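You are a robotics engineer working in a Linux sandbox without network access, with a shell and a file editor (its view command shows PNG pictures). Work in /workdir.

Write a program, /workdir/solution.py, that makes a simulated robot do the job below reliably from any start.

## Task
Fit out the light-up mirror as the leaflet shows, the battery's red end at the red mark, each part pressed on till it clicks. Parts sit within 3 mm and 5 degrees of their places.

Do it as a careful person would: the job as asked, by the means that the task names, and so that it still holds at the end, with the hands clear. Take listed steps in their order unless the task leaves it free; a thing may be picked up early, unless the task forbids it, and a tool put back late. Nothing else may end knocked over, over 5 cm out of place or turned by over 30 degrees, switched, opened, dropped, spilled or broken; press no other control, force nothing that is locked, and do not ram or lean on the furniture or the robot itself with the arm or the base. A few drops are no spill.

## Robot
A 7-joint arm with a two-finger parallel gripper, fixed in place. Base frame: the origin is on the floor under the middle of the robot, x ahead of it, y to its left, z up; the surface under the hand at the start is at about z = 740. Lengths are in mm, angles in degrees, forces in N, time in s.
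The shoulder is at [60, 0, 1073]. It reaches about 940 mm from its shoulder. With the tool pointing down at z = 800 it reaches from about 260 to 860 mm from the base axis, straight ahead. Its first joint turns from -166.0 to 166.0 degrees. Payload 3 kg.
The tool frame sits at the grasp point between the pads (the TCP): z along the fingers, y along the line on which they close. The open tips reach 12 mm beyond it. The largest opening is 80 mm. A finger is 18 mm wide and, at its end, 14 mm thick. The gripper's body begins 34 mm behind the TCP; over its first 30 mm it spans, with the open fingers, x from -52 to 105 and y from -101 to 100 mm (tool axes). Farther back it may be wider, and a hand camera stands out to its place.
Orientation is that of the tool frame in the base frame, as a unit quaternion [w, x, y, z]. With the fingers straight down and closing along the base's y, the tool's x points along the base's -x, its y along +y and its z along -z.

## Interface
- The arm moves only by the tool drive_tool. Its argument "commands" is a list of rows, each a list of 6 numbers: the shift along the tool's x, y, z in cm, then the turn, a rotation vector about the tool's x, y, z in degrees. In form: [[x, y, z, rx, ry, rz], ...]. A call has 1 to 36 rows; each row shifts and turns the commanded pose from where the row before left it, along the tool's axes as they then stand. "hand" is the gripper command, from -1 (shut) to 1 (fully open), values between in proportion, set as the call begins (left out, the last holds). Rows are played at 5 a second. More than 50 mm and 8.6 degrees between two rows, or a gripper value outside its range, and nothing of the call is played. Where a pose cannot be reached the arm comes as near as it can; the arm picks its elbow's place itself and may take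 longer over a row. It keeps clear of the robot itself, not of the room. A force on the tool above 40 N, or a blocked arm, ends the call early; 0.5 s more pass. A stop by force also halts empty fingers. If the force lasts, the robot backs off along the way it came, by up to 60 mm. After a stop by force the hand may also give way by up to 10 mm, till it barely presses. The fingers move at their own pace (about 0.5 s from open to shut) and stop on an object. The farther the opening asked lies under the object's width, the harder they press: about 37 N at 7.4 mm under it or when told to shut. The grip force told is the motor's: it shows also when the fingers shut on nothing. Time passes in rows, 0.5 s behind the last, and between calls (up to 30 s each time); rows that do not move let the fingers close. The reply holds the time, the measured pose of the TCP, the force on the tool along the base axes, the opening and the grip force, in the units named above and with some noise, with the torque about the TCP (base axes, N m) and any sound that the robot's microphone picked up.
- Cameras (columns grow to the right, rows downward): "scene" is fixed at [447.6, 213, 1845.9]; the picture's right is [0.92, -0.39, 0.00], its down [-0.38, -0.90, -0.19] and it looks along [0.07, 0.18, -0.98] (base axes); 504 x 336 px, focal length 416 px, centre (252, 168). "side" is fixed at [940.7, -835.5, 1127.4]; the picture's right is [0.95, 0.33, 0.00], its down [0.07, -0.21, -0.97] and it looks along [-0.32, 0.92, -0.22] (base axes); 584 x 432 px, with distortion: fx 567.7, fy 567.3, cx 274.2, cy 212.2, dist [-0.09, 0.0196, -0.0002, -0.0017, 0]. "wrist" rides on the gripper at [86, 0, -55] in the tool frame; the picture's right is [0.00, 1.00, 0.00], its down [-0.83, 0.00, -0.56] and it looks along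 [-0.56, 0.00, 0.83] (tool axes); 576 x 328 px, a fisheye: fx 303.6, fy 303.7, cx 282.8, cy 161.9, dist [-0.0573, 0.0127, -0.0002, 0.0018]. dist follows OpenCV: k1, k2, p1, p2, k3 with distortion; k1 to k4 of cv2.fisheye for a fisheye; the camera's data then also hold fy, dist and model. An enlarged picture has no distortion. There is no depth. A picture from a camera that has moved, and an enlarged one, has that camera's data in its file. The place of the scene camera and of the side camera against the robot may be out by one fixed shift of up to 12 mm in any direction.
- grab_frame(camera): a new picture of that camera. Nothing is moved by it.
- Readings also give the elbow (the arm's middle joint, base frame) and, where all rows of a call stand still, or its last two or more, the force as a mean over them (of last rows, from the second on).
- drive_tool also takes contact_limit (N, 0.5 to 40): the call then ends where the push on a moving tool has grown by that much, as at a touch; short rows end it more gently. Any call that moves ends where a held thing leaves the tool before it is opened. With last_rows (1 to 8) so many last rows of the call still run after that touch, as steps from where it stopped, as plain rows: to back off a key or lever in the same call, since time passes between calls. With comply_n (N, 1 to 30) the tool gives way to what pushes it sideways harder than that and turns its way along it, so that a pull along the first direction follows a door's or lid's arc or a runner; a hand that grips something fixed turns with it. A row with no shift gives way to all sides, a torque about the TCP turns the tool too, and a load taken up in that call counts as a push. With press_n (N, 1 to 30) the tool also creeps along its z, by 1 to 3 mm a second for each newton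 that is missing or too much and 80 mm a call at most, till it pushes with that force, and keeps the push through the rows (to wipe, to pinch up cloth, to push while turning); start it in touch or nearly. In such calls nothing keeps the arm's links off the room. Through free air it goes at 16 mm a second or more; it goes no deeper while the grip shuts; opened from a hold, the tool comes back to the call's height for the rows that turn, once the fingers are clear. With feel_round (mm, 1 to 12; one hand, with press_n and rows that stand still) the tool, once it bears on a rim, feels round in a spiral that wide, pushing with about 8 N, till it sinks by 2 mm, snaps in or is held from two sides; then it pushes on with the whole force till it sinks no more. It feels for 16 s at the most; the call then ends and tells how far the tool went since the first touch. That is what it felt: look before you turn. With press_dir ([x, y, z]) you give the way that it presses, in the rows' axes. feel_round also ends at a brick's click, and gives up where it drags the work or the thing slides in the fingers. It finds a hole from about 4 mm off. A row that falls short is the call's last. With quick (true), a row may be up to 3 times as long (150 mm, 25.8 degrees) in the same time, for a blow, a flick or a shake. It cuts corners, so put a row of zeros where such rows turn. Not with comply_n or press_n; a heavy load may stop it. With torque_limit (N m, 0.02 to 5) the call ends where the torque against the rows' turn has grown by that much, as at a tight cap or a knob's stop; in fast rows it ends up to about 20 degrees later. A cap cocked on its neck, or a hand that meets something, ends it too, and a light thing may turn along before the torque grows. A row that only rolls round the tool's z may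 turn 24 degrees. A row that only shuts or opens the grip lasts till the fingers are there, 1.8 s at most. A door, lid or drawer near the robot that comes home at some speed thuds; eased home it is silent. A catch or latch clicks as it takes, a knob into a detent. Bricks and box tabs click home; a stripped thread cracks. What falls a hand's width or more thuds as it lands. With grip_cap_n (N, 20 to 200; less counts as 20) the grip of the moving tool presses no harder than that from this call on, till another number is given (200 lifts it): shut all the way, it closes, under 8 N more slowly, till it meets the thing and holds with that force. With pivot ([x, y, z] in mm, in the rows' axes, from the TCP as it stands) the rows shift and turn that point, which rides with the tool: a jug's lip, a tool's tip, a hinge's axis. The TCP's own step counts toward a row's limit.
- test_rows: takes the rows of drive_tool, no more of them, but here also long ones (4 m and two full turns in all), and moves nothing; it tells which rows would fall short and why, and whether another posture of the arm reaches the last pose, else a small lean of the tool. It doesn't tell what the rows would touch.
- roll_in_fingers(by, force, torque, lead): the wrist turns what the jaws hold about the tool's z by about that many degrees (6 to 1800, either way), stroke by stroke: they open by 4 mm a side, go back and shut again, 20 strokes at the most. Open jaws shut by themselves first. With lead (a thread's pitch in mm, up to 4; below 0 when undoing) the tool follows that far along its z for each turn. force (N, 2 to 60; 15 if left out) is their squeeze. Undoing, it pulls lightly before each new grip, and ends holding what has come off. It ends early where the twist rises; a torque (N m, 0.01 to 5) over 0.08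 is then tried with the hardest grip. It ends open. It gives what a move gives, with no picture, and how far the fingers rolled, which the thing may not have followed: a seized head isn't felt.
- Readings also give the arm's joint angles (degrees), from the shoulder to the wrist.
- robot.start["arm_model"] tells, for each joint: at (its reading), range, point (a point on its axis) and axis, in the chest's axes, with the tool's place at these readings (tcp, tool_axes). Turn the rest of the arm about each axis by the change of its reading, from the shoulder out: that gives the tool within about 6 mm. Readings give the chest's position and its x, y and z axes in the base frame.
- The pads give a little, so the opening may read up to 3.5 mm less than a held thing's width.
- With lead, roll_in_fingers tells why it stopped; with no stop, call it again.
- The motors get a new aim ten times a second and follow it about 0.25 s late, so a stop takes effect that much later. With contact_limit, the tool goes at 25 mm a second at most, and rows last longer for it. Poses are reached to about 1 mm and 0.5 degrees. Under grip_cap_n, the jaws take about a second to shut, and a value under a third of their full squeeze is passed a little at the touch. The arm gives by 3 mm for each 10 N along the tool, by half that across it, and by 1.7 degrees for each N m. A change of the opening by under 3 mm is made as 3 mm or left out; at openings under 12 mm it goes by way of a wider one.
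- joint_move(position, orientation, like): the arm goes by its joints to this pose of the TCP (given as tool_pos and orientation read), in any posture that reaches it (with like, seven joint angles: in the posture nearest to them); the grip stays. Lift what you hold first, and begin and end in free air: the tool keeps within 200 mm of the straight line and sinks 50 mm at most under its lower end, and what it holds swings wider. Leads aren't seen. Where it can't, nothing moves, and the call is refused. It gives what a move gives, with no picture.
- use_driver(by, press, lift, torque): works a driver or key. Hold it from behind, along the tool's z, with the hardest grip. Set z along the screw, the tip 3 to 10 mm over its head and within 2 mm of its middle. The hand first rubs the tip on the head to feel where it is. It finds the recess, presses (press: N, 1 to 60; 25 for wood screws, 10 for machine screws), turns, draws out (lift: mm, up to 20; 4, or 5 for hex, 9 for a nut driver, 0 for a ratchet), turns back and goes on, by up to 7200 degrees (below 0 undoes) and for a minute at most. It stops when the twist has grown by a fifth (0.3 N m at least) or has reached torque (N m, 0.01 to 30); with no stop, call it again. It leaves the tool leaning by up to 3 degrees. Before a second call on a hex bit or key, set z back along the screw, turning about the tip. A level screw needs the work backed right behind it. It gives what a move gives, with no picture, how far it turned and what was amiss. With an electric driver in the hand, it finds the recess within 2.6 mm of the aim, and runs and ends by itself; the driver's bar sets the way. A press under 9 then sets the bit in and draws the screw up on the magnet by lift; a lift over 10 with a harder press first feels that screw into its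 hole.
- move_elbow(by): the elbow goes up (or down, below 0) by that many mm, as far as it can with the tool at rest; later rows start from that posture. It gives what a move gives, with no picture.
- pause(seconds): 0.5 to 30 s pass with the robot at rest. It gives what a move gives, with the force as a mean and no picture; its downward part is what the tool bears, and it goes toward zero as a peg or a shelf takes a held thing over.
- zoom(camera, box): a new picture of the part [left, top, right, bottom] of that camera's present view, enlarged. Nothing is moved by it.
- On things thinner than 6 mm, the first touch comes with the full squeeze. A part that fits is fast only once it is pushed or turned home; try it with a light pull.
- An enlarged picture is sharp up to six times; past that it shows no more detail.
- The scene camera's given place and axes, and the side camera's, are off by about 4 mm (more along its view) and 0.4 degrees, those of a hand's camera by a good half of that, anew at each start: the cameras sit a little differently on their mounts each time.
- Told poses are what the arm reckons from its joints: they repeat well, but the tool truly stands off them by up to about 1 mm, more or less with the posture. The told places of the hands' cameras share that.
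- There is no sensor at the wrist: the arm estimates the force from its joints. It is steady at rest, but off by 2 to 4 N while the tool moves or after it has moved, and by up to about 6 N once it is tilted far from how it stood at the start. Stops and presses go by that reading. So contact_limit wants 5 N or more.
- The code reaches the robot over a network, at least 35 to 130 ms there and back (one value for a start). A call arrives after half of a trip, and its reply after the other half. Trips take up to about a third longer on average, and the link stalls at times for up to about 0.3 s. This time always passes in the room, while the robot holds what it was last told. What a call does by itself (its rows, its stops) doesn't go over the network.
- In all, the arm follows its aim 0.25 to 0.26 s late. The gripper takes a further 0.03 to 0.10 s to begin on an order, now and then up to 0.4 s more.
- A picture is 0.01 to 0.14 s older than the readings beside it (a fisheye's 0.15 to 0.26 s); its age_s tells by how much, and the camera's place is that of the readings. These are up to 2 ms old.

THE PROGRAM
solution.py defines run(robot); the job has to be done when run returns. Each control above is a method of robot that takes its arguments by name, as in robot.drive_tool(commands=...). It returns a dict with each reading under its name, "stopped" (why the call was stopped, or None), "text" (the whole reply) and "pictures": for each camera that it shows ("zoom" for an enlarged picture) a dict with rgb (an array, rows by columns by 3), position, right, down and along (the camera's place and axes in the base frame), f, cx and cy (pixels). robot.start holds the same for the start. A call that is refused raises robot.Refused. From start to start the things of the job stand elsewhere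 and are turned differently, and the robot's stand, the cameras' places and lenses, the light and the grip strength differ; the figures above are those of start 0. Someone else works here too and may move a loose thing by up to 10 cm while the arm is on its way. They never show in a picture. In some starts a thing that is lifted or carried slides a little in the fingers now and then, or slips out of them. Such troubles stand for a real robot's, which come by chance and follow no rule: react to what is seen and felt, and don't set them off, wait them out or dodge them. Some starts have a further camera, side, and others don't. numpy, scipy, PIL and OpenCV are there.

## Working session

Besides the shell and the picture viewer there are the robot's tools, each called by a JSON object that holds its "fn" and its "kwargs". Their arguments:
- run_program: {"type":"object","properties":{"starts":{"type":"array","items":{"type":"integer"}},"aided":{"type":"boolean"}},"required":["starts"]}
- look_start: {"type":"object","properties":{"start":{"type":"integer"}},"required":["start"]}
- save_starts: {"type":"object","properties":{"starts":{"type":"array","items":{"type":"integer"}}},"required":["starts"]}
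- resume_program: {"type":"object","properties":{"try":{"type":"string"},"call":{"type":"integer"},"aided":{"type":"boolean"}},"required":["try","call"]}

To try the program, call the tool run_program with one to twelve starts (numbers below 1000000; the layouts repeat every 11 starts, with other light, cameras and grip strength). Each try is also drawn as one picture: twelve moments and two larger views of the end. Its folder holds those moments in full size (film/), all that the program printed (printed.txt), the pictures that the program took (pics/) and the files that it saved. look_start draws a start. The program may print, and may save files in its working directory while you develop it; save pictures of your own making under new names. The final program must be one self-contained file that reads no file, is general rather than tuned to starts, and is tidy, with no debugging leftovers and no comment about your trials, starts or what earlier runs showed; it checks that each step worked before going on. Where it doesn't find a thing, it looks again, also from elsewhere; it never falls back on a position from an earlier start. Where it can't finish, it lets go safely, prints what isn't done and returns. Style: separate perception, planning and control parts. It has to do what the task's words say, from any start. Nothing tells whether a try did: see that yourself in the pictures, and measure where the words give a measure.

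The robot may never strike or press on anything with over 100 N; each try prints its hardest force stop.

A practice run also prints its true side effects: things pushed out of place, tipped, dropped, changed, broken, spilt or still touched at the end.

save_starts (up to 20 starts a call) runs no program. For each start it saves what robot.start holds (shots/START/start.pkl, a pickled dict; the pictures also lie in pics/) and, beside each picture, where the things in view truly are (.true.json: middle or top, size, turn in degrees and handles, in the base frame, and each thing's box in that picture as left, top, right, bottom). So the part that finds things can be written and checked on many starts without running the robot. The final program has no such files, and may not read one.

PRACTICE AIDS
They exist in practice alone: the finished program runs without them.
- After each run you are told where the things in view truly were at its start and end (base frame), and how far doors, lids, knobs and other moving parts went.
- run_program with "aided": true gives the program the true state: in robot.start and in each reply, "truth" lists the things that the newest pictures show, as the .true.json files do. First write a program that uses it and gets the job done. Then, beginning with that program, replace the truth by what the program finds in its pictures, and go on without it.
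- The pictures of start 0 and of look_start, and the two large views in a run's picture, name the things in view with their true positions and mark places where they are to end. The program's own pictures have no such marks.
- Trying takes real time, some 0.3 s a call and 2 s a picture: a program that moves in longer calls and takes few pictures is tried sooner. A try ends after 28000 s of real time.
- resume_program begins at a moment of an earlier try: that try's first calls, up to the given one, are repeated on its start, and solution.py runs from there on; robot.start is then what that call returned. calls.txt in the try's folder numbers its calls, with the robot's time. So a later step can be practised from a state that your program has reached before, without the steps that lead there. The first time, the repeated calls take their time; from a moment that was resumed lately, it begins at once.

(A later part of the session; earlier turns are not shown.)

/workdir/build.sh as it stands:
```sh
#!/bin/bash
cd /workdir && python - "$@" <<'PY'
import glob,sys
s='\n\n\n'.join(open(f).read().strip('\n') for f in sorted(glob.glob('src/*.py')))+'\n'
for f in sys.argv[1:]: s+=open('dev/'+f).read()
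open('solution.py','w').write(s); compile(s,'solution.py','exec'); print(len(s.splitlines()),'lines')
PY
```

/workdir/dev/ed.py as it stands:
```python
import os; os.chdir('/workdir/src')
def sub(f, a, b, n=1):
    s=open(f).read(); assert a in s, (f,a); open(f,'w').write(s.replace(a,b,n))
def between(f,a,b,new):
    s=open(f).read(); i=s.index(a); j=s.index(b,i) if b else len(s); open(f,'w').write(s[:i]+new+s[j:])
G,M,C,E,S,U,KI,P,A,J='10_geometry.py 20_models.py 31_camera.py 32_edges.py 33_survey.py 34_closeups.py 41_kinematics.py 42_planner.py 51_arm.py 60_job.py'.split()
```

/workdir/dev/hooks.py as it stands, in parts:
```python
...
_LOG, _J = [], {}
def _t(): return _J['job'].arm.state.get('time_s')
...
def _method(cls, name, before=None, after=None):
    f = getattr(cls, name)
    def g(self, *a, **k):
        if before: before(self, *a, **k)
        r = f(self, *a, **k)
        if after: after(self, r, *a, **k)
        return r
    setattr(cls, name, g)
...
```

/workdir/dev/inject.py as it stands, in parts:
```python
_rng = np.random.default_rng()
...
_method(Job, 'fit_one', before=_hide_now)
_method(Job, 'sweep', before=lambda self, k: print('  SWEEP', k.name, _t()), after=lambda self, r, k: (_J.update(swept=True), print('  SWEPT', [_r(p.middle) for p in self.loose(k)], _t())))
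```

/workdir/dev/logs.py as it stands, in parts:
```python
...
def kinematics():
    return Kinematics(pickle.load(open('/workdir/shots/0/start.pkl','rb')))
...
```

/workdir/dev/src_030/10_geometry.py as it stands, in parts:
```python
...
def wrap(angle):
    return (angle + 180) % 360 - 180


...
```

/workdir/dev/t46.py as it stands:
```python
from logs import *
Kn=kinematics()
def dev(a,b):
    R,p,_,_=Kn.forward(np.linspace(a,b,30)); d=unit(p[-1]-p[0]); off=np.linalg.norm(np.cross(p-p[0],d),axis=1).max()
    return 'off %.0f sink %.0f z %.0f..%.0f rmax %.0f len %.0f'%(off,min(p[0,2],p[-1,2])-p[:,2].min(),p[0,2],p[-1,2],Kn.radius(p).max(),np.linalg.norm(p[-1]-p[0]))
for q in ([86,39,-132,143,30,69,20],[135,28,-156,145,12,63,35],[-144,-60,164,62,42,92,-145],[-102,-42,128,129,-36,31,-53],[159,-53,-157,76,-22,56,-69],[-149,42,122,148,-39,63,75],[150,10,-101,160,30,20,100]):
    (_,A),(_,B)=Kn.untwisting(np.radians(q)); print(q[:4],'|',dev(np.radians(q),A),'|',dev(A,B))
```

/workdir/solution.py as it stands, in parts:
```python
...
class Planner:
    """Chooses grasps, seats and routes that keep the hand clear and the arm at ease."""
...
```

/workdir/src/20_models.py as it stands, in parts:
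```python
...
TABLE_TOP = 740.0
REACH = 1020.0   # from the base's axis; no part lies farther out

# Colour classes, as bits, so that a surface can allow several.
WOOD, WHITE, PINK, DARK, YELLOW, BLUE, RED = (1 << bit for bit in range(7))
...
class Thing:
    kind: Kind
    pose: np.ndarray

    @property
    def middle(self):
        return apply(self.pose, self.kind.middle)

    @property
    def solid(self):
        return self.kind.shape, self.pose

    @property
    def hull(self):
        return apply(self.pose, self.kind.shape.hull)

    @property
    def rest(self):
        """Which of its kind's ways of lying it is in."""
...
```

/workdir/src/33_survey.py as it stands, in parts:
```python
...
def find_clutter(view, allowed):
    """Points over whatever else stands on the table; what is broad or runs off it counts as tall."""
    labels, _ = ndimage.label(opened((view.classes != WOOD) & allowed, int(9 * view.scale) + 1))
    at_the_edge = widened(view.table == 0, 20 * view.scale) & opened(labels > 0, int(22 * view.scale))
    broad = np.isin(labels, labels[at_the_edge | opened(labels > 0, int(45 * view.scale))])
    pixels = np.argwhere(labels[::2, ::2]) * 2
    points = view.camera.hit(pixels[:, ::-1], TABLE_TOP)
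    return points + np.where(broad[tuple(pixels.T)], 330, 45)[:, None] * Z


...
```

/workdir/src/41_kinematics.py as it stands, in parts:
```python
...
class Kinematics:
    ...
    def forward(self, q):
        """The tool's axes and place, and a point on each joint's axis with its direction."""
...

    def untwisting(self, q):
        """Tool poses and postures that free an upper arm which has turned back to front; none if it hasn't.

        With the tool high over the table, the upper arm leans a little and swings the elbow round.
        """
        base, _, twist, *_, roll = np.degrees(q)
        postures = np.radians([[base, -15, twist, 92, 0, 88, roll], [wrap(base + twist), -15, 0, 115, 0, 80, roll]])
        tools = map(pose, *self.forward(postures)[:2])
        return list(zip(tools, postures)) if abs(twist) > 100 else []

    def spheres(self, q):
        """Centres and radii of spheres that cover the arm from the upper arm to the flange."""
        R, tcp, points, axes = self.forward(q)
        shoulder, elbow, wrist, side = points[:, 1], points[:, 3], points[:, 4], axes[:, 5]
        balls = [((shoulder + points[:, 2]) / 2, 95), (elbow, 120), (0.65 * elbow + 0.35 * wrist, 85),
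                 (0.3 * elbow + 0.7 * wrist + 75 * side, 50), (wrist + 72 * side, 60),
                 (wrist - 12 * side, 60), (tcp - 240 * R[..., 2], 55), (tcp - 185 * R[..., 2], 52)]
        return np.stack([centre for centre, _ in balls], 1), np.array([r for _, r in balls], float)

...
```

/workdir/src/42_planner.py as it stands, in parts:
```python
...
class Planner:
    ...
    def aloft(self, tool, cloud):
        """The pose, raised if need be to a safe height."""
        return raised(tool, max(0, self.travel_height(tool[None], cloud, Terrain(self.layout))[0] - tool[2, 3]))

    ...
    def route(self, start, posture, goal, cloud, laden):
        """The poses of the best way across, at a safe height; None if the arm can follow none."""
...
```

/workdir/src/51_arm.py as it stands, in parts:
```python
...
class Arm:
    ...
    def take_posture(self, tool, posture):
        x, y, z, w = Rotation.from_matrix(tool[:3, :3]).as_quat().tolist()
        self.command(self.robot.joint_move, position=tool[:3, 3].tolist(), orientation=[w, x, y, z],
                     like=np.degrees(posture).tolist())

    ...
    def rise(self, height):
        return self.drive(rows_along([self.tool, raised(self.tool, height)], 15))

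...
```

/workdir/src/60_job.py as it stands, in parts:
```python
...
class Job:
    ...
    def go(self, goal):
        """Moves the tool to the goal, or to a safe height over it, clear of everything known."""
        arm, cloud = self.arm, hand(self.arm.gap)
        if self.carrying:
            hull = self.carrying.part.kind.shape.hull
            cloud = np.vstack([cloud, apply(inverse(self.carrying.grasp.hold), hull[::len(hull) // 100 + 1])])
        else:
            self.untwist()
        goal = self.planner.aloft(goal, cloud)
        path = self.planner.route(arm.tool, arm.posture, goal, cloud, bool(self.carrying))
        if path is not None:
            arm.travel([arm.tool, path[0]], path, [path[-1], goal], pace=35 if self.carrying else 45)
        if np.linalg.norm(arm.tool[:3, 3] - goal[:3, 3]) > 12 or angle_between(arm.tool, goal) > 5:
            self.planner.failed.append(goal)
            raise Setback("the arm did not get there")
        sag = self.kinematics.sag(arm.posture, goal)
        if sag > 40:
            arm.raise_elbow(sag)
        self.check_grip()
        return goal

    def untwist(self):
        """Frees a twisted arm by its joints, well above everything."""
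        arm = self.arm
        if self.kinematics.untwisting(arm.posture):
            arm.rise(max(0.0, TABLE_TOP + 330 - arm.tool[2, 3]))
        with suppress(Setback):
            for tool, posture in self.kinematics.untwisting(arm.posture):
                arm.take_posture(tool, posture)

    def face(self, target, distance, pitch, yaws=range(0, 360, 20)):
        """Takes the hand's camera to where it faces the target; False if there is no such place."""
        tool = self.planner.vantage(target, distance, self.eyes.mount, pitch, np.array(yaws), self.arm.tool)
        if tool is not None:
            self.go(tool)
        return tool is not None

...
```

```bash
cd /workdir/dev; python - <<'E'
from ed import *
between(KI,'    def untwisting(self, q):','    def spheres(','''    def regrouping(self, q):
        """Tool poses and postures that lead from a tangled posture to a plain one, high over the table.

        The upper arm leans a little and so can swing the elbow round.
        """
        base, _, twist, *_, roll = np.degrees(q)
        postures = np.radians([[base, -15, twist, 115 - abs(twist) / 6, 0, 85, roll],
                               [np.clip(wrap(base + twist), -120, 120), -15, 0, 115, 0, 80, -45]])
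        return zip(map(pose, *self.forward(postures)[:2]), postures)

''')
between(J,'''        else:
            self.untwist()''','''        if path is not None:''','''        goal = self.planner.aloft(goal, cloud)
        path = self.planner.route(arm.tool, arm.posture, goal, cloud, bool(self.carrying))
        if not self.carrying and (path is None or arm.twisted):
            self.regroup()
            path = self.planner.route(arm.tool, arm.posture, goal, cloud, False)
''')
between(J,'    def untwist(self):','    def face(','''    def regroup(self):
        """Brings the arm to a plain posture by its joints, well above everything."""
        self.arm.rise(max(0.0, TABLE_TOP + TALL - self.arm.tool[2, 3]))
        with suppress(Setback):
            for tool, posture in self.kinematics.regrouping(self.arm.posture):
                self.arm.take_posture(tool, posture)

''')
sub(A,'''    @property
    def gap(self):''','''    @property
    def twisted(self):
        """Whether the upper arm has turned back to front."""
        return abs(self.state["joint angles"][2]) > 100

    @property
    def gap(self):''')
sub(M,'''REACH = 1020.0   # from the base's axis; no part lies farther out
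''','''REACH = 1020.0   # from the base's axis; no part lies farther out
TALL = 330.0     # nothing on the table is taller
''')
sub(S,'np.where(broad[tuple(pixels.T)], 330, 45)','np.where(broad[tuple(pixels.T)], TALL, 45)')
E
sed -i 's/Kn.untwisting/Kn.regrouping/; s/,\[150,10,-101,160,30,20,100\]/,[150,10,-101,160,30,20,100],[-2,4,59,150,-7,28,-207],[96,64,-23,67,-27,27,-104],[25,48,-6,96,23,31,79],[64,54,-12,76,50,92,37]/' t46.py; python t46.py; sed -n 1,75p ../src/60_job.py | tail -42
```

```text
[86, 39, -132, 143] | off 46 sink 0 z 1071..1144 rmax 587 len 213 | off 38 sink 0 z 1144..1207 rmax 587 len 128
[135, 28, -156, 145] | off 27 sink 0 z 1066..1139 rmax 607 len 226 | off 39 sink 1 z 1139..1207 rmax 607 len 147
[-144, -60, 164, 62] | off 21 sink 0 z 835..1142 rmax 679 len 352 | off 39 sink 4 z 1142..1207 rmax 613 len 150
[-102, -42, 128, 129] | off 40 sink 0 z 824..1146 rmax 598 len 351 | off 38 sink 0 z 1146..1207 rmax 584 len 124
[159, -53, -157, 76] | off 25 sink 0 z 840..1139 rmax 738 len 332 | off 39 sink 1 z 1139..1207 rmax 608 len 147
[-149, 42, 122, 148] | off 63 sink 0 z 1019..1151 rmax 578 len 227 | off 37 sink 0 z 1151..1207 rmax 578 len 117
[150, 10, -101, 160] | off 83 sink 0 z 866..1173 rmax 557 len 352 | off 32 sink 0 z 1173..1207 rmax 557 len 90
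[-2, 4, 59, 150] | off 51 sink 0 z 879..1216 rmax 522 len 347 | off 16 sink 0 z 1216..1207 rmax 511 len 41
[96, 64, -23, 67] | off 96 sink 0 z 837..1221 rmax 839 len 535 | off 2 sink 0 z 1221..1207 rmax 478 len 17
[25, 48, -6, 96] | off 66 sink 0 z 766..1208 rmax 691 len 497 | off 0 sink 0 z 1208..1207 rmax 478 len 15
[64, 54, -12, 76] | off 44 sink 0 z 836..1214 rmax 640 len 444 | off 1 sink 0 z 1214..1207 rmax 478 len 13
        raise DeadEnd(f"no {kind.name} would go on")

    # Getting about

    def go(self, goal):
        """Moves the tool to the goal, or to a safe height over it, clear of everything known."""
        arm, cloud = self.arm, hand(self.arm.gap)
        if self.carrying:
            hull = self.carrying.part.kind.shape.hull
            cloud = np.vstack([cloud, apply(inverse(self.carrying.grasp.hold), hull[::len(hull) // 100 + 1])])
        goal = self.planner.aloft(goal, cloud)
        path = self.planner.route(arm.tool, arm.posture, goal, cloud, bool(self.carrying))
        if not self.carrying and (path is None or arm.twisted):
            self.regroup()
            path = self.planner.route(arm.tool, arm.posture, goal, cloud, False)
        if path is not None:
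            arm.travel([arm.tool, path[0]], path, [path[-1], goal], pace=35 if self.carrying else 45)
        if np.linalg.norm(arm.tool[:3, 3] - goal[:3, 3]) > 12 or angle_between(arm.tool, goal) > 5:
            self.planner.failed.append(goal)
            raise Setback("the arm did not get there")
        sag = self.kinematics.sag(arm.posture, goal)
        if sag > 40:
            arm.raise_elbow(sag)
        self.check_grip()
        return goal

    def regroup(self):
        """Brings the arm to a plain posture by its joints, well above everything."""
        self.arm.rise(max(0.0, TABLE_TOP + TALL - self.arm.tool[2, 3]))
        with suppress(Setback):
            for tool, posture in self.kinematics.regrouping(self.arm.posture):
                self.arm.take_posture(tool, posture)

    def face(self, target, distance, pitch, yaws=range(0, 360, 20)):
        """Takes the hand's camera to where it faces the target; False if there is no such place."""
        tool = self.planner.vantage(target, distance, self.eyes.mount, pitch, np.array(yaws), self.arm.tool)
        if tool is not None:
            self.go(tool)
        return tool is not None

    def park(self, elsewhere=False):
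        self.go(self.planner.parking(self.eyes.scene.eye, self.arm.tool, self.arm.tool if elsewhere else None))
```

```bash
cd /workdir/dev; python - <<'E'
s=open('inject.py').read()
i=s.index("_method(Job, 'sweep'")
s=s[:i]+'''_method(Planner, 'lookouts', before=lambda self: _J.update(swept=True) if _J.get('kind') is _J.get('hide') else None)
_method(Job, 'fit_one', before=lambda self, k: _J.update(kind=k))
_route = Planner.route
def _flaky(self, start, posture, goal, cloud, laden):
    if not laden and _rng.random() < 0.02 and _t() - _J.get('flaked', -99) > 60:
        _J['flaked'] = _t(); print('  INJECT noroute'); return None
    return _route(self, start, posture, goal, cloud, laden)
Planner.route = _flaky
'''
open('inject.py','w').write(s)
E
cd ..; ./build.sh hooks.py inject.py; python -m pyflakes solution.py 2>&1 | head
```

```text
2109 lines
python3.13: No module named pyflakes
```

{"fn": "run_program", "kwargs": {"starts": [310,311,312,313,314,315,316,317,318,319,320]}}

```text
start 310: the program ran to its end; ended at 1792 s after 860 calls; force stops 0; side effects: none; picture: runs/034_start310/film.png
truly, at the start (base frame, mm): mirror frame middle [409.0, 447.0, 759.0], turned 46.0 degrees; plug-in lamp middle [647.0, 486.0, 748.0], turned -53.0 degrees; frosted globe middle [616.0, 547.0, 758.0], turned 172.0 degrees; plug-in lamp middle [464.0, 260.0, 748.0], turned -55.0 degrees; frosted globe middle [358.0, 691.0, 758.0], turned -136.0 degrees; plug-in lamp middle [617.0, 154.0, 748.0], turned 79.0 degrees; frosted globe middle [115.0, 816.0, 758.0], turned 62.0 degrees; plug-in lamp middle [572.0, 210.0, 748.0], turned 11.0 degrees; frosted globe middle [450.0, 698.0, 758.0], turned -3.0 degrees; plug-in lamp middle [728.0, 128.0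, 748.0], turned 141.0 degrees; frosted globe middle [202.0, 628.0, 758.0], turned -29.0 degrees; plug-in lamp middle [522.0, 314.0, 748.0], turned 133.0 degrees; frosted globe middle [255.0, 577.0, 758.0], turned 178.0 degrees; plug-in lamp middle [601.0, 349.0, 748.0], turned 98.0 degrees; frosted globe middle [168.0, 755.0, 758.0], turned -57.0 degrees; plug-in lamp middle [508.0, 235.0, 748.0], turned 71.0 degrees
truly, at the end (base frame, mm): mirror frame middle [409.0, 447.0, 759.0], turned 46.0 degrees; plug-in lamp middle [362.0, 331.0, 782.0], turned 14.0 degrees; frosted globe middle [309.0, 381.0, 789.0], turned 173.0 degrees; plug-in lamp middle [416.0, 600.0, 782.0], turned -14.0 degrees; frosted globe middle [362.0, 331.0, 789.0], turned -59.0 degrees; plug-in lamp middle [309.0, 488.0, 782.0], turned 32.0 degrees; frosted globe middle [522.0, 499.0, 789.0], turned -73.0 degrees; plug-in lamp middle [309.0, 381.0, 782.0], turned 31.0 degrees; frosted globe middle [469.0, 549.0, 789.0], turned -73.0 degrees; plug-in lamp middle [363.0, 544.0, 782.0], turned 59.0 degrees; frosted globe middle [309.0, 488.0, 789.0], turned -59.0 degrees; plug-in lamp middle [469.0, 549.0, 782.0], turned -14.0 degrees; frosted globe middle [256.0, 432.0, 789.0], turned -59.0 degrees; plug-in lamp middle [522.0, 499.0, 782.0], turned 3.0 degrees; frosted globe middle [363.0, 544.0, 789.0], turned -13.0 degrees; plug-in lamp middle [256.0, 432.0, 782.0], turned 31.0 degrees
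                                                                                                                                                                                                                                                                                                                                                                                                                                                                                                                                                                                                                                                                                                                                                                                                                                                                                                                                                                                                                                                                                                                                                                                                                                                                                                                                                                                                                                                                                                                                                                                                                                                                                                                                                                                                                                                                                                                                                                                                                                                                                                                                                                                                                                                                                                                                                                                                                                                                                                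                                                          
END fitted 20 sim 1792 real 1577 cpu 191

start 311: the program ran to its end; ended at 1561 s after 757 calls; force stops 0; side effects: none; picture: runs/034_start311/film.png
truly, at the start (base frame, mm): mirror frame middle [416.0, 292.0, 759.0], turned -34.0 degrees; plug-in lamp middle [493.0, 37.0, 748.0], turned -8.0 degrees; frosted globe middle [370.0, 535.0, 763.0], turned -40.0 degrees; plug-in lamp middle [569.0, 82.0, 748.0], turned -99.0 degrees; frosted globe middle [530.0, 488.0, 758.0], turned -154.0 degrees; plug-in lamp middle [583.0, 409.0, 748.0], turned 14.0 degrees; frosted globe middle [303.0, 719.0, 758.0], turned 99.0 degrees; plug-in lamp middle [611.0, 143.0, 748.0], turned 166.0 degrees; frosted globe middle [309.0, 558.0, 758.0], turned 143.0 degrees; plug-in lamp middle [877.0, 227.0, 748.0], turned 41.0 degrees; frosted globe middle [346.0, 626.0, 758.0], turned 156.0 degrees; plug-in lamp middle [873.0, 135.0, 748.0], turned 165.0 degrees; frosted globe middle [453.0, 569.0, 758.0], turned 80.0 degrees; plug-in lamp middle [652.0, 359.0, 748.0], turned -11.0 degrees; frosted globe middle [280.0, 467.0, 758.0], turned -116.0 degrees; plug-in lamp middle [642.0, 95.0, 748.0], turned 59.0 degrees
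truly, at the end (base frame, mm): mirror frame middle [415.0, 291.0, 759.0], turned -34.0 degrees; plug-in lamp middle [486.0, 188.0, 782.0], turned 12.0 degrees; frosted globe middle [486.0, 188.0, 789.0], turned -125.0 degrees; plug-in lamp middle [439.0, 396.0, 782.0], turned 1.0 degrees; frosted globe middle [294.0, 318.0, 789.0], turned -124.0 degrees; plug-in lamp middle [294.0, 318.0, 782.0], turned -5.0 degrees; frosted globe middle [504.0, 352.0, 789.0], turned -34.0 degrees; plug-in lamp middle [334.0, 379.0, 782.0], turned 58.0 degrees; frosted globe middle [439.0, 396.0, 789.0], turned -64.0 degrees; plug-in lamp middle [504.0, 352.0, 782.0], turned -3.0 degrees; frosted globe middle [375.0, 439.0, 789.0], turned -34.0 degrees; plug-in lamp middle [567.0, 309.0, 782.0], turned -5.0 degrees; frosted globe middle [527.0, 249.0, 789.0], turned -94.0 degrees; plug-in lamp middle [375.0, 439.0, 782.0], turned 58.0 degrees; frosted globe middle [334.0, 379.0, 789.0], turned -50.0 degrees; plug-in lamp middle [527.0, 249.0, 782.0], turned 27.0 degrees
                                                                                                                                                                                                                                                                                                                                                                                                                                                                                                                                                                                                                                                                                                                                                                                                                                                                                                                                                                                                                                                                                                                                                                                                                                                                                                                                                                             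                                                                                                                                                                                                                                                                                                                                                                                                                                                                                                                                                                                                                                                                                                                                                                                                                                                                                                                                                                                                                                                                                                                                                                             
END fitted 20 sim 1561 real 1352 cpu 136

start 312: the program ran to its end; ended at 1550 s after 740 calls; force stops 0; side effects: none; picture: runs/034_start312/film.png
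truly, at the start (base frame, mm): mirror frame middle [396.0, 396.0, 759.0], turned -45.0 degrees; plug-in lamp middle [625.0, 141.0, 748.0], turned -113.0 degrees; frosted globe middle [485.0, 563.0, 758.0], turned -51.0 degrees; plug-in lamp middle [808.0, 314.0, 748.0], turned 49.0 degrees; frosted globe middle [222.0, 604.0, 758.0], turned -108.0 degrees; plug-in lamp middle [556.0, 523.0, 748.0], turned -126.0 degrees; frosted globe middle [111.0, 678.0, 758.0], turned -126.0 degrees; plug-in lamp middle [536.0, 8.0, 748.0], turned 143.0 degrees; frosted globe middle [258.0, 811.0, 758.0], turned -97.0 degrees; plug-in lamp middle [733.0, 299.0, 748.0], turned 86.0 degrees; frosted globe middle [199.0, 515.0, 758.0], turned -177.0 degrees; plug-in lamp middle [474.0, 183.0, 748.0], turned -132.0 degrees; frosted globe middle [318.0, 634.0, 758.0], turned -57.0 degrees; plug-in lamp middle [788.0, 156.0, 748.0], turned -116.0 degrees; frosted globe middle [305.0, 236.0, 758.0], turned -29.0 degrees; plug-in lamp middle [631.0, 72.0, 748.0], turned -151.0 degrees
truly, at the end (base frame, mm): mirror frame middle [397.0, 397.0, 759.0], turned -45.0 degrees; plug-in lamp middle [334.0, 498.0, 782.0], turned 63.0 degrees; frosted globe middle [446.0, 282.0, 789.0], turned -74.0 degrees; plug-in lamp middle [440.0, 495.0, 782.0], turned 48.0 degrees; frosted globe middle [440.0, 495.0, 789.0], turned -60.0 degrees; plug-in lamp middle [282.0, 446.0, 782.0], turned -57.0 degrees; frosted globe middle [495.0, 440.0, 789.0], turned -75.0 degrees; plug-in lamp middle [495.0, 440.0, 782.0], turned 16.0 degrees; frosted globe middle [549.0, 385.0, 789.0], turned -75.0 degrees; plug-in lamp middle [498.0, 334.0, 782.0], turned 0.0 degrees; frosted globe middle [498.0,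 334.0, 789.0], turned -75.0 degrees; plug-in lamp middle [446.0, 282.0, 782.0], turned 31.0 degrees; frosted globe middle [334.0, 498.0, 789.0], turned -60.0 degrees; plug-in lamp middle [549.0, 385.0, 782.0], turned 0.0 degrees; frosted globe middle [282.0, 446.0, 789.0], turned -60.0 degrees; plug-in lamp middle [385.0, 550.0, 782.0], turned 45.0 degrees
                                                                                                                                                                                                                                                                                                                                                                                                                                                                                                                                                                                                                                                                                                                                                                                                                                                                                                                                                                                                                                                                                                                                                                                                                                                                                                                                                                                                                                                                                                                                                                                                                                                                                                                                                                                                                                                                                                                                                                                                                                                                                                                        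                                                                                                                                                                                                                                                                                                                                                                                                                                  
END fitted 20 sim 1550 real 1327 cpu 134

start 313: the program ran to its end; ended at 1956 s after 960 calls; force stops 0; side effects: none; picture: runs/034_start313/film.png
truly, at the start (base frame, mm): mirror frame middle [461.0, 399.0, 759.0], turned -142.0 degrees; plug-in lamp middle [814.0, 137.0, 748.0], turned 6.0 degrees; frosted globe middle [74.0, 689.0, 758.0], turned 166.0 degrees; plug-in lamp middle [479.0, 17.0, 748.0], turned 13.0 degrees; frosted globe middle [265.0, 571.0, 758.0], turned -159.0 degrees; plug-in lamp middle [577.0, 159.0, 748.0], turned 31.0 degrees; frosted globe middle [212.0, 479.0, 758.0], turned -167.0 degrees; plug-in lamp middle [398.0, 121.0, 748.0], turned 13.0 degrees; frosted globe middle [156.0, 387.0, 758.0], turned 66.0 degrees; plug-in lamp middle [665.0, 18.0, 748.0], turned -32.0 degrees; frosted globe middle [152.0, 611.0, 758.0], turned -29.0 degrees; plug-in lamp middle [570.0, -7.0, 748.0], turned 92.0 degrees; frosted globe middle [396.0, 754.0, 758.0], turned -114.0 degrees; plug-in lamp middle [530.0, 179.0, 748.0], turned 162.0 degrees; frosted globe middle [351.0, 600.0, 758.0], turned 34.0 degrees; plug-in lamp middle [498.0, 123.0, 748.0], turned 86.0 degrees
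truly, at the end (base frame, mm): mirror frame middle [462.0, 400.0, 759.0], turned -142.0 degrees; plug-in lamp middle [554.0, 345.0, 782.0], turned 19.0 degrees; frosted globe middle [615.0, 392.0, 789.0], turned -82.0 degrees; plug-in lamp middle [343.0, 365.0, 782.0], turned 66.0 degrees; frosted globe middle [432.0, 250.0, 789.0], turned -82.0 degrees; plug-in lamp middle [526.0, 507.0, 782.0], turned -22.0 degrees; frosted globe middle [387.0, 307.0, 789.0], turned -52.0 degrees; plug-in lamp middle [432.0, 250.0, 782.0], turned -157.0 degrees; frosted globe middle [493.0, 297.0, 789.0], turned -82.0 degrees; plug-in lamp middle [493.0, 297.0, 782.0], turned -3.0 degrees; frosted globe middle [554.0, 345.0, 789.0], turned -83.0 degrees; plug-in lamp middle [387.0, 307.0, 782.0], turned 22.0 degrees; frosted globe middle [526.0, 507.0, 789.0], turned -82.0 degrees; plug-in lamp middle [615.0, 392.0, 782.0], turned 174.0 degrees; frosted globe middle [343.0, 365.0, 789.0], turned -67.0 degrees; plug-in lamp middle [571.0, 449.0, 782.0], turned -24.0 degrees
                                                                                                                                                                                                                                                                                                                                                                                                                                                                                                                                                                                                                                                                                                                                                                                                                                                                                                                                                                                                                                                                                                                                                                                                                                                                                                                                                                        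                                                                                                                                                                                                                                                                                                                                                                                                                                                                                                                                                                                                                                                                                                                                                                                                                                                                                                                                                                                                                                                                                                                                                                                  
END fitted 20 sim 1956 real 1675 cpu 197

start 314: the program ran to its end; ended at 1655 s after 957 calls; force stops 0; side effects: none; picture: runs/034_start314/film.png
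truly, at the start (base frame, mm): mirror frame middle [526.0, 304.0, 759.0], turned -55.0 degrees; plug-in lamp middle [856.0, 176.0, 748.0], turned -165.0 degrees; frosted globe middle [247.0, 356.0, 758.0], turned -86.0 degrees; plug-in lamp middle [425.0, 119.0, 748.0], turned -114.0 degrees; frosted globe middle [398.0, 593.0, 758.0], turned 51.0 degrees; plug-in lamp middle [693.0, -55.0, 748.0], turned 102.0 degrees; frosted globe middle [212.0, 624.0, 758.0], turned -169.0 degrees; plug-in lamp middle [797.0, 6.0, 748.0], turned -39.0 degrees; frosted globe middle [311.0, 396.0, 758.0], turned 125.0 degrees; plug-in lamp middle [784.0, 325.0, 748.0], turned -20.0 degrees; frosted globe middle [249.0, 474.0, 758.0], turned 27.0 degrees; plug-in lamp middle [867.0, 13.0, 748.0], turned -100.0 degrees; frosted globe middle [434.0, 705.0, 758.0], turned 74.0 degrees; plug-in lamp middle [710.0, 28.0, 748.0], turned -65.0 degrees; frosted globe middle [160.0, 391.0, 758.0], turned 167.0 degrees; plug-in lamp middle [771.0, -36.0, 748.0], turned -27.0 degrees
truly, at the end (base frame, mm): 
                                                                                                                                                                                                                                                                                                                                                                                                                                                                                                                                                                                                                                                                                                                                                                                                                                                                                                                                                                                                                                                                                                                                                                                                                                                                                                                                  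                                                                                                                                                                                                                                                                                                                                                                                                                                                                                                                                                                                                                                                                                                                                                                                                                                                                                                                                                                                                                                                                                                                                                                                                                         
END fitted 7 sim 1655 real 1547 cpu 315

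start 315: the program ran to its end; ended at 1503 s after 721 calls; force stops 1, the hardest at 41 N; side effects: none; picture: runs/034_start315/film.png
truly, at the start (base frame, mm): mirror frame middle [680.0, 31.0, 759.0], turned 174.0 degrees; plug-in lamp middle [462.0, -215.0, 748.0], turned -96.0 degrees; frosted globe middle [829.0, 278.0, 758.0], turned -114.0 degrees; plug-in lamp middle [601.0, -460.0, 748.0], turned -121.0 degrees; frosted globe middle [782.0, 366.0, 758.0], turned -71.0 degrees; plug-in lamp middle [488.0, -265.0, 748.0], turned 42.0 degrees; frosted globe middle [545.0, 371.0, 758.0], turned 145.0 degrees; plug-in lamp middle [794.0, -361.0, 748.0], turned 4.0 degrees; frosted globe middle [425.0, -13.0, 758.0], turned -35.0 degrees; plug-in lamp middle [511.0, -159.0, 748.0], turned 134.0 degrees; frosted globe middle [459.0, 184.0, 758.0], turned 142.0 degrees; plug-in lamp middle [552.0, -404.0, 748.0], turned -153.0 degrees; frosted globe middle [555.0, 224.0, 758.0], turned -148.0 degrees; plug-in lamp middle [644.0, -147.0, 748.0], turned 173.0 degrees; frosted globe middle [678.0, 311.0, 758.0], turned -6.0 degrees; plug-in lamp middle [711.0, -197.0, 748.0], turned 61.0 degrees
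truly, at the end (base frame, mm): mirror frame middle [677.0, 30.0, 759.0], turned 174.0 degrees; plug-in lamp middle [783.0, -80.0, 782.0], turned -124.0 degrees; frosted globe middle [559.0, 15.0, 789.0], turned -95.0 degrees; plug-in lamp middle [628.0, -65.0, 782.0], turned 160.0 degrees; frosted globe middle [566.0, 88.0, 789.0], turned -95.0 degrees; plug-in lamp middle [706.0, -73.0, 782.0], turned -35.0 degrees; frosted globe middle [628.0, -65.0, 789.0], turned -126.0 degrees; plug-in lamp middle [552.0, -58.0, 782.0], turned -52.0 degrees; frosted globe middle [797.0, 65.0, 789.0], turned 25.0 degrees; plug-in lamp middle [790.0, -8.0, 782.0], turned -80.0 degrees; frosted globe middle [706.0, -73.0, 789.0], turned 174.0 degrees; plug-in lamp middle [559.0, 15.0, 782.0], turned -3.0 degrees; frosted globe middle [790.0, -8.0, 789.0], turned 24.0 degrees; plug-in lamp middle [797.0, 65.0, 782.0], turned 97.0 degrees; frosted globe middle [552.0, -58.0, 789.0], turned -125.0 degrees; plug-in lamp middle [566.0, 88.0, 782.0], turned -5.0 degrees
                                                                                                                                                                                                                                                                                                                                                                                                                                                                                                                                                                                                                                                                                                                                                                                                                                                                                                                                                                                                                                                                                                                                                                                                                                                                                                                                                                                 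                                                                                                                                                                                                                                                                                                                                                                                                                                                                                                                                                                                                                                                                                                                                                                                                                                                                                                                                                                                                                                                                                                                                                                         
END fitted 20 sim 1502 real 1318 cpu 134

start 316: the program ran to its end; ended at 1805 s after 902 calls; force stops 0; side effects: none; picture: runs/034_start316/film.png
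truly, at the start (base frame, mm): mirror frame middle [396.0, 467.0, 759.0], turned -45.0 degrees; plug-in lamp middle [774.0, 203.0, 748.0], turned -79.0 degrees; frosted globe middle [277.0, 725.0, 758.0], turned 113.0 degrees; plug-in lamp middle [518.0, 80.0, 748.0], turned -103.0 degrees; frosted globe middle [246.0, 592.0, 758.0], turned -116.0 degrees; plug-in lamp middle [721.0, 120.0, 748.0], turned 5.0 degrees; frosted globe middle [253.0, 840.0, 758.0], turned 126.0 degrees; plug-in lamp middle [489.0, 120.0, 748.0], turned -26.0 degrees; frosted globe middle [212.0, 393.0, 758.0], turned 77.0 degrees; plug-in lamp middle [531.0, 237.0, 748.0], turned -142.0 degrees; frosted globe middle [174.0, 637.0, 758.0], turned -67.0 degrees; plug-in lamp middle [554.0, 202.0, 748.0], turned -104.0 degrees; frosted globe middle [142.0, 712.0, 758.0], turned 35.0 degrees; plug-in lamp middle [449.0, 222.0, 748.0], turned -101.0 degrees; frosted globe middle [81.0, 566.0, 758.0], turned 25.0 degrees; plug-in lamp middle [611.0, 435.0, 748.0], turned 49.0 degrees
truly, at the end (base frame, mm): mirror frame middle [395.0, 467.0, 759.0], turned -45.0 degrees; plug-in lamp middle [495.0, 403.0, 782.0], turned 5.0 degrees; frosted globe middle [281.0, 517.0, 789.0], turned -16.0 degrees; plug-in lamp middle [439.0, 565.0, 782.0], turned -17.0 degrees; frosted globe middle [493.0, 510.0, 789.0], turned -90.0 degrees; plug-in lamp middle [547.0, 455.0, 782.0], turned -63.0 degrees; frosted globe middle [443.0, 352.0, 789.0], turned -135.0 degrees; plug-in lamp middle [385.0, 620.0, 782.0], turned 7.0 degrees; frosted globe middle [439.0, 565.0, 789.0], turned -105.0 degrees; plug-in lamp middle [493.0, 510.0, 782.0], turned -33.0 degrees; frosted globe middle [333.0, 569.0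, 789.0], turned -135.0 degrees; plug-in lamp middle [281.0, 517.0, 782.0], turned -77.0 degrees; frosted globe middle [547.0, 455.0, 789.0], turned 53.0 degrees; plug-in lamp middle [443.0, 352.0, 782.0], turned 30.0 degrees; frosted globe middle [495.0, 403.0, 789.0], turned -91.0 degrees; plug-in lamp middle [333.0, 569.0, 782.0], turned 57.0 degrees
                                                                                                                                                                                                                                                                                                                                                                                                                                                                                                                                                                                                                                                                                                                                                                                                                                                                                                                                                                                                                                                                                                                                                                                                                                                                                                                                                                                                                                                                                                                                                                                                                                                                                                                                                                                                                                                                                                                                                                                                                                                                                                                            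                                                                                                                                                                                                                                                                                                                                                                                                                              
END fitted 20 sim 1805 real 1589 cpu 201

start 317: the program ran to its end; ended at 2051 s after 1022 calls; force stops 0; side effects: none; picture: runs/034_start317/film.png
truly, at the start (base frame, mm): mirror frame middle [590.0, -108.0, 759.0], turned -91.0 degrees; plug-in lamp middle [714.0, -380.0, 748.0], turned 100.0 degrees; frosted globe middle [696.0, 111.0, 758.0], turned 145.0 degrees; plug-in lamp middle [450.0, -419.0, 748.0], turned -169.0 degrees; frosted globe middle [713.0, 182.0, 758.0], turned -107.0 degrees; plug-in lamp middle [363.0, -393.0, 748.0], turned 156.0 degrees; frosted globe middle [423.0, 131.0, 758.0], turned 158.0 degrees; plug-in lamp middle [354.0, -313.0, 748.0], turned 130.0 degrees; frosted globe middle [451.0, 215.0, 758.0], turned -72.0 degrees; plug-in lamp middle [484.0, -298.0, 748.0], turned -117.0 degrees; frosted globe middle [389.0, 32.0, 758.0], turned -101.0 degrees; plug-in lamp middle [701.0, -292.0, 748.0], turned 22.0 degrees; frosted globe middle [594.0, 367.0, 758.0], turned 139.0 degrees; plug-in lamp middle [527.0, -479.0, 748.0], turned -28.0 degrees; frosted globe middle [530.0, 112.0, 758.0], turned 63.0 degrees; plug-in lamp middle [411.0, -159.0, 748.0], turned -143.0 degrees
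truly, at the end (base frame, mm): mirror frame middle [591.0, -109.0, 759.0], turned -91.0 degrees; plug-in lamp middle [621.0, 6.0, 782.0], turned -34.0 degrees; frosted globe middle [690.0, -150.0, 789.0], turned -92.0 degrees; plug-in lamp middle [692.0, -72.0, 782.0], turned -50.0 degrees; frosted globe middle [688.0, -227.0, 789.0], turned -151.0 degrees; plug-in lamp middle [690.0, -150.0, 782.0], turned -47.0 degrees; frosted globe middle [621.0, 6.0, 789.0], turned -107.0 degrees; plug-in lamp middle [542.0, -224.0, 782.0], turned -21.0 degrees; frosted globe middle [615.0, -225.0, 789.0], turned 178.0 degrees; plug-in lamp middle [688.0, -227.0, 782.0], turned -44.0 degrees; frosted globe middle [548.0, 8.0, 789.0], turned -106.0 degrees; plug-in lamp middle [615.0, -225.0, 782.0], turned 76.0 degrees; frosted globe middle [694.0, 5.0, 789.0], turned -92.0 degrees; plug-in lamp middle [694.0, 5.0, 782.0], turned -15.0 degrees; frosted globe middle [692.0, -72.0, 789.0], turned -152.0 degrees; plug-in lamp middle [548.0, 8.0, 782.0], turned -65.0 degrees
                                                                                                                                                                                                                                                                                                                                                                                                                                                                                                                                                                                                                                                                                                                                                                                                                                                                                                                                                                                                                                                                                                                                                                                                                                                                                                                                                                       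                                                                                                                                                                                                                                                                                                                                                                                                                                                                                                                                                                                                                                                                                                                                                                                                                                                                                                                                                                                                                                                                                                                                                                                   
END fitted 20 sim 2051 real 1788 cpu 227

start 318: the program ran to its end; ended at 1746 s after 828 calls; force stops 0; side effects: none; picture: runs/034_start318/film.png
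truly, at the start (base frame, mm): mirror frame middle [431.0, 361.0, 759.0], turned -45.0 degrees; plug-in lamp middle [703.0, -50.0, 748.0], turned -100.0 degrees; frosted globe middle [213.0, 654.0, 758.0], turned -137.0 degrees; plug-in lamp middle [486.0, 125.0, 748.0], turned -116.0 degrees; frosted globe middle [480.0, 636.0, 758.0], turned -42.0 degrees; plug-in lamp middle [810.0, 126.0, 748.0], turned 4.0 degrees; frosted globe middle [391.0, 720.0, 758.0], turned -14.0 degrees; plug-in lamp middle [780.0, 41.0, 748.0], turned 177.0 degrees; frosted globe middle [193.0, 427.0, 758.0], turned 114.0 degrees; plug-in lamp middle [431.0, 99.0, 748.0], turned 138.0 degrees; frosted globe middle [210.0, 513.0, 758.0], turned 35.0 degrees; plug-in lamp middle [625.0, 299.0, 748.0], turned -56.0 degrees; frosted globe middle [244.0, 575.0, 758.0], turned -71.0 degrees; plug-in lamp middle [502.0, 25.0, 748.0], turned -110.0 degrees; frosted globe middle [107.0, 495.0, 758.0], turned -99.0 degrees; plug-in lamp middle [537.0, 209.0, 748.0], turned 177.0 degrees
truly, at the end (base frame, mm): mirror frame middle [432.0, 361.0, 759.0], turned -45.0 degrees; plug-in lamp middle [584.0, 349.0, 782.0], turned 15.0 degrees; frosted globe middle [584.0, 349.0, 789.0], turned -90.0 degrees; plug-in lamp middle [421.0, 514.0, 782.0], turned -3.0 degrees; frosted globe middle [533.0, 298.0, 789.0], turned -90.0 degrees; plug-in lamp middle [369.0, 462.0, 782.0], turned 14.0 degrees; frosted globe middle [421.0, 514.0, 789.0], turned -45.0 degrees; plug-in lamp middle [530.0, 404.0, 782.0], turned 32.0 degrees; frosted globe middle [481.0, 246.0, 789.0], turned -90.0 degrees; plug-in lamp middle [481.0, 246.0, 782.0], turned -16.0 degrees; frosted globe middle [317.0, 411.0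, 789.0], turned -60.0 degrees; plug-in lamp middle [475.0, 459.0, 782.0], turned 105.0 degrees; frosted globe middle [369.0, 462.0, 789.0], turned -61.0 degrees; plug-in lamp middle [533.0, 298.0, 782.0], turned 0.0 degrees; frosted globe middle [475.0, 459.0, 789.0], turned -75.0 degrees; plug-in lamp middle [317.0, 411.0, 782.0], turned -17.0 degrees
                                                                                                                                                                                                                                                                                                                                                                                                                                                                                                                                                                                                                                                                                                                                                                                                                                                                                                                                                                                                                                                                                                                                                                                                                                                                                                                                                                                                                                                                                                                                                                                                                                                                                                                                                                                                                                                                                                                                                                                                                                                                                                                            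                                                                                                                                                                                                                                                                                                                                                                                                                              
END fitted 20 sim 1746 real 1519 cpu 183

start 319: the program ran to its end; ended at 1612 s after 770 calls; force stops 0; side effects: none; picture: runs/034_start319/film.png
truly, at the start (base frame, mm): mirror frame middle [490.0, 361.0, 759.0], turned -46.0 degrees; plug-in lamp middle [826.0, 284.0, 748.0], turned -123.0 degrees; frosted globe middle [182.0, 628.0, 758.0], turned -36.0 degrees; plug-in lamp middle [799.0, 314.0, 748.0], turned 9.0 degrees; frosted globe middle [448.0, 644.0, 758.0], turned -162.0 degrees; plug-in lamp middle [789.0, 257.0, 748.0], turned 116.0 degrees; frosted globe middle [424.0, 569.0, 758.0], turned -65.0 degrees; plug-in lamp middle [875.0, 145.0, 748.0], turned 33.0 degrees; frosted globe middle [264.0, 482.0, 758.0], turned 39.0 degrees; plug-in lamp middle [628.0, 143.0, 748.0], turned -24.0 degrees; frosted globe middle [118.0, 519.0, 758.0], turned -45.0 degrees; plug-in lamp middle [756.0, 383.0, 748.0], turned -46.0 degrees; frosted globe middle [525.0, 593.0, 758.0], turned 107.0 degrees; plug-in lamp middle [800.0, 0.0, 748.0], turned -99.0 degrees; frosted globe middle [347.0, 595.0, 758.0], turned -106.0 degrees; plug-in lamp middle [886.0, 214.0, 748.0], turned 39.0 degrees
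truly, at the end (base frame, mm): mirror frame middle [491.0, 360.0, 759.0], turned -45.0 degrees; plug-in lamp middle [481.0, 513.0, 782.0], turned 14.0 degrees; frosted globe middle [589.0, 403.0, 789.0], turned -45.0 degrees; plug-in lamp middle [589.0, 403.0, 782.0], turned 0.0 degrees; frosted globe middle [591.0, 297.0, 789.0], turned -91.0 degrees; plug-in lamp middle [429.0, 462.0, 782.0], turned 43.0 degrees; frosted globe middle [377.0, 411.0, 789.0], turned -60.0 degrees; plug-in lamp middle [535.0, 458.0, 782.0], turned -16.0 degrees; frosted globe middle [429.0, 462.0, 789.0], turned -61.0 degrees; plug-in lamp middle [643.0, 348.0, 782.0], turned -47.0 degrees; frosted globe middle [643.0, 348.0, 789.0], turned -91.0 degrees; plug-in lamp middle [377.0, 411.0, 782.0], turned 16.0 degrees; frosted globe middle [539.0, 245.0, 789.0], turned -91.0 degrees; plug-in lamp middle [591.0, 297.0, 782.0], turned -15.0 degrees; frosted globe middle [535.0, 458.0, 789.0], turned -76.0 degrees; plug-in lamp middle [539.0, 245.0, 782.0], turned -45.0 degrees
                                                                                                                                                                                                                                                                                                                                                                                                                                                                                                                                                                                                                                                                                                                                                                                                                                                                                                                                                                                                                                                                                                                                                                                                                                                                                                                                                                           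                                                                                                                                                                                                                                                                                                                                                                                                                                                                                                                                                                                                                                                                                                                                                                                                                                                                                                                                                                                                                                                                                                                                                                               
END fitted 20 sim 1612 real 1429 cpu 140

start 320: the program ran to its end; ended at 2009 s after 978 calls; force stops 0; side effects: none; picture: runs/034_start320/film.png
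truly, at the start (base frame, mm): mirror frame middle [483.0, 350.0, 759.0], turned -116.0 degrees; plug-in lamp middle [541.0, 46.0, 748.0], turned 152.0 degrees; frosted globe middle [260.0, 443.0, 758.0], turned 133.0 degrees; plug-in lamp middle [832.0, 87.0, 748.0], turned 158.0 degrees; frosted globe middle [415.0, 591.0, 758.0], turned 24.0 degrees; plug-in lamp middle [848.0, 257.0, 748.0], turned -179.0 degrees; frosted globe middle [169.0, 660.0, 758.0], turned -45.0 degrees; plug-in lamp middle [658.0, -54.0, 748.0], turned 40.0 degrees; frosted globe middle [291.0, 526.0, 758.0], turned 153.0 degrees; plug-in lamp middle [630.0, 33.0, 748.0], turned 31.0 degrees; frosted globe middle [325.0, 606.0, 758.0], turned -52.0 degrees; plug-in lamp middle [592.0, 166.0, 748.0], turned 93.0 degrees; frosted globe middle [165.0, 466.0, 758.0], turned -33.0 degrees; plug-in lamp middle [601.0, 88.0, 748.0], turned -82.0 degrees; frosted globe middle [356.0, 680.0, 758.0], turned 126.0 degrees; plug-in lamp middle [705.0, -33.0, 748.0], turned -137.0 degrees
truly, at the end (base frame, mm): mirror frame middle [484.0, 350.0, 759.0], turned -116.0 degrees; plug-in lamp middle [625.0, 410.0, 782.0], turned -43.0 degrees; frosted globe middle [457.0, 234.0, 789.0], turned -101.0 degrees; plug-in lamp middle [392.0, 266.0, 782.0], turned -143.0 degrees; frosted globe middle [523.0, 202.0, 789.0], turned -127.0 degrees; plug-in lamp middle [457.0, 234.0, 782.0], turned -27.0 degrees; frosted globe middle [557.0, 271.0, 789.0], turned -117.0 degrees; plug-in lamp middle [523.0, 202.0, 782.0], turned 2.0 degrees; frosted globe middle [392.0, 266.0, 789.0], turned -26.0 degrees; plug-in lamp middle [560.0, 442.0, 782.0], turned 2.0 degrees; frosted globe middle [625.0, 410.0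, 789.0], turned -101.0 degrees; plug-in lamp middle [591.0, 341.0, 782.0], turned -78.0 degrees; frosted globe middle [494.0, 475.0, 789.0], turned -86.0 degrees; plug-in lamp middle [494.0, 475.0, 782.0], turned 18.0 degrees; frosted globe middle [591.0, 341.0, 789.0], turned -117.0 degrees; plug-in lamp middle [557.0, 271.0, 782.0], turned 20.0 degrees
                                                                                                                                                                                                                                                                                                                                                                                                                                                                                                                                                                                                                                                                                                                                                                                                                                                                                                                                                                                                                                                                                                                                                                                                                                                                                                                                                                                                                                                                                                                                                                                                                                                                                                                                                                                                                                                                                                                                                                                                                                                                                                                          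                                                                                                                                                                                                                                                                                                                                                                                                                                
END fitted 20 sim 2009 real 1730 cpu 212
```

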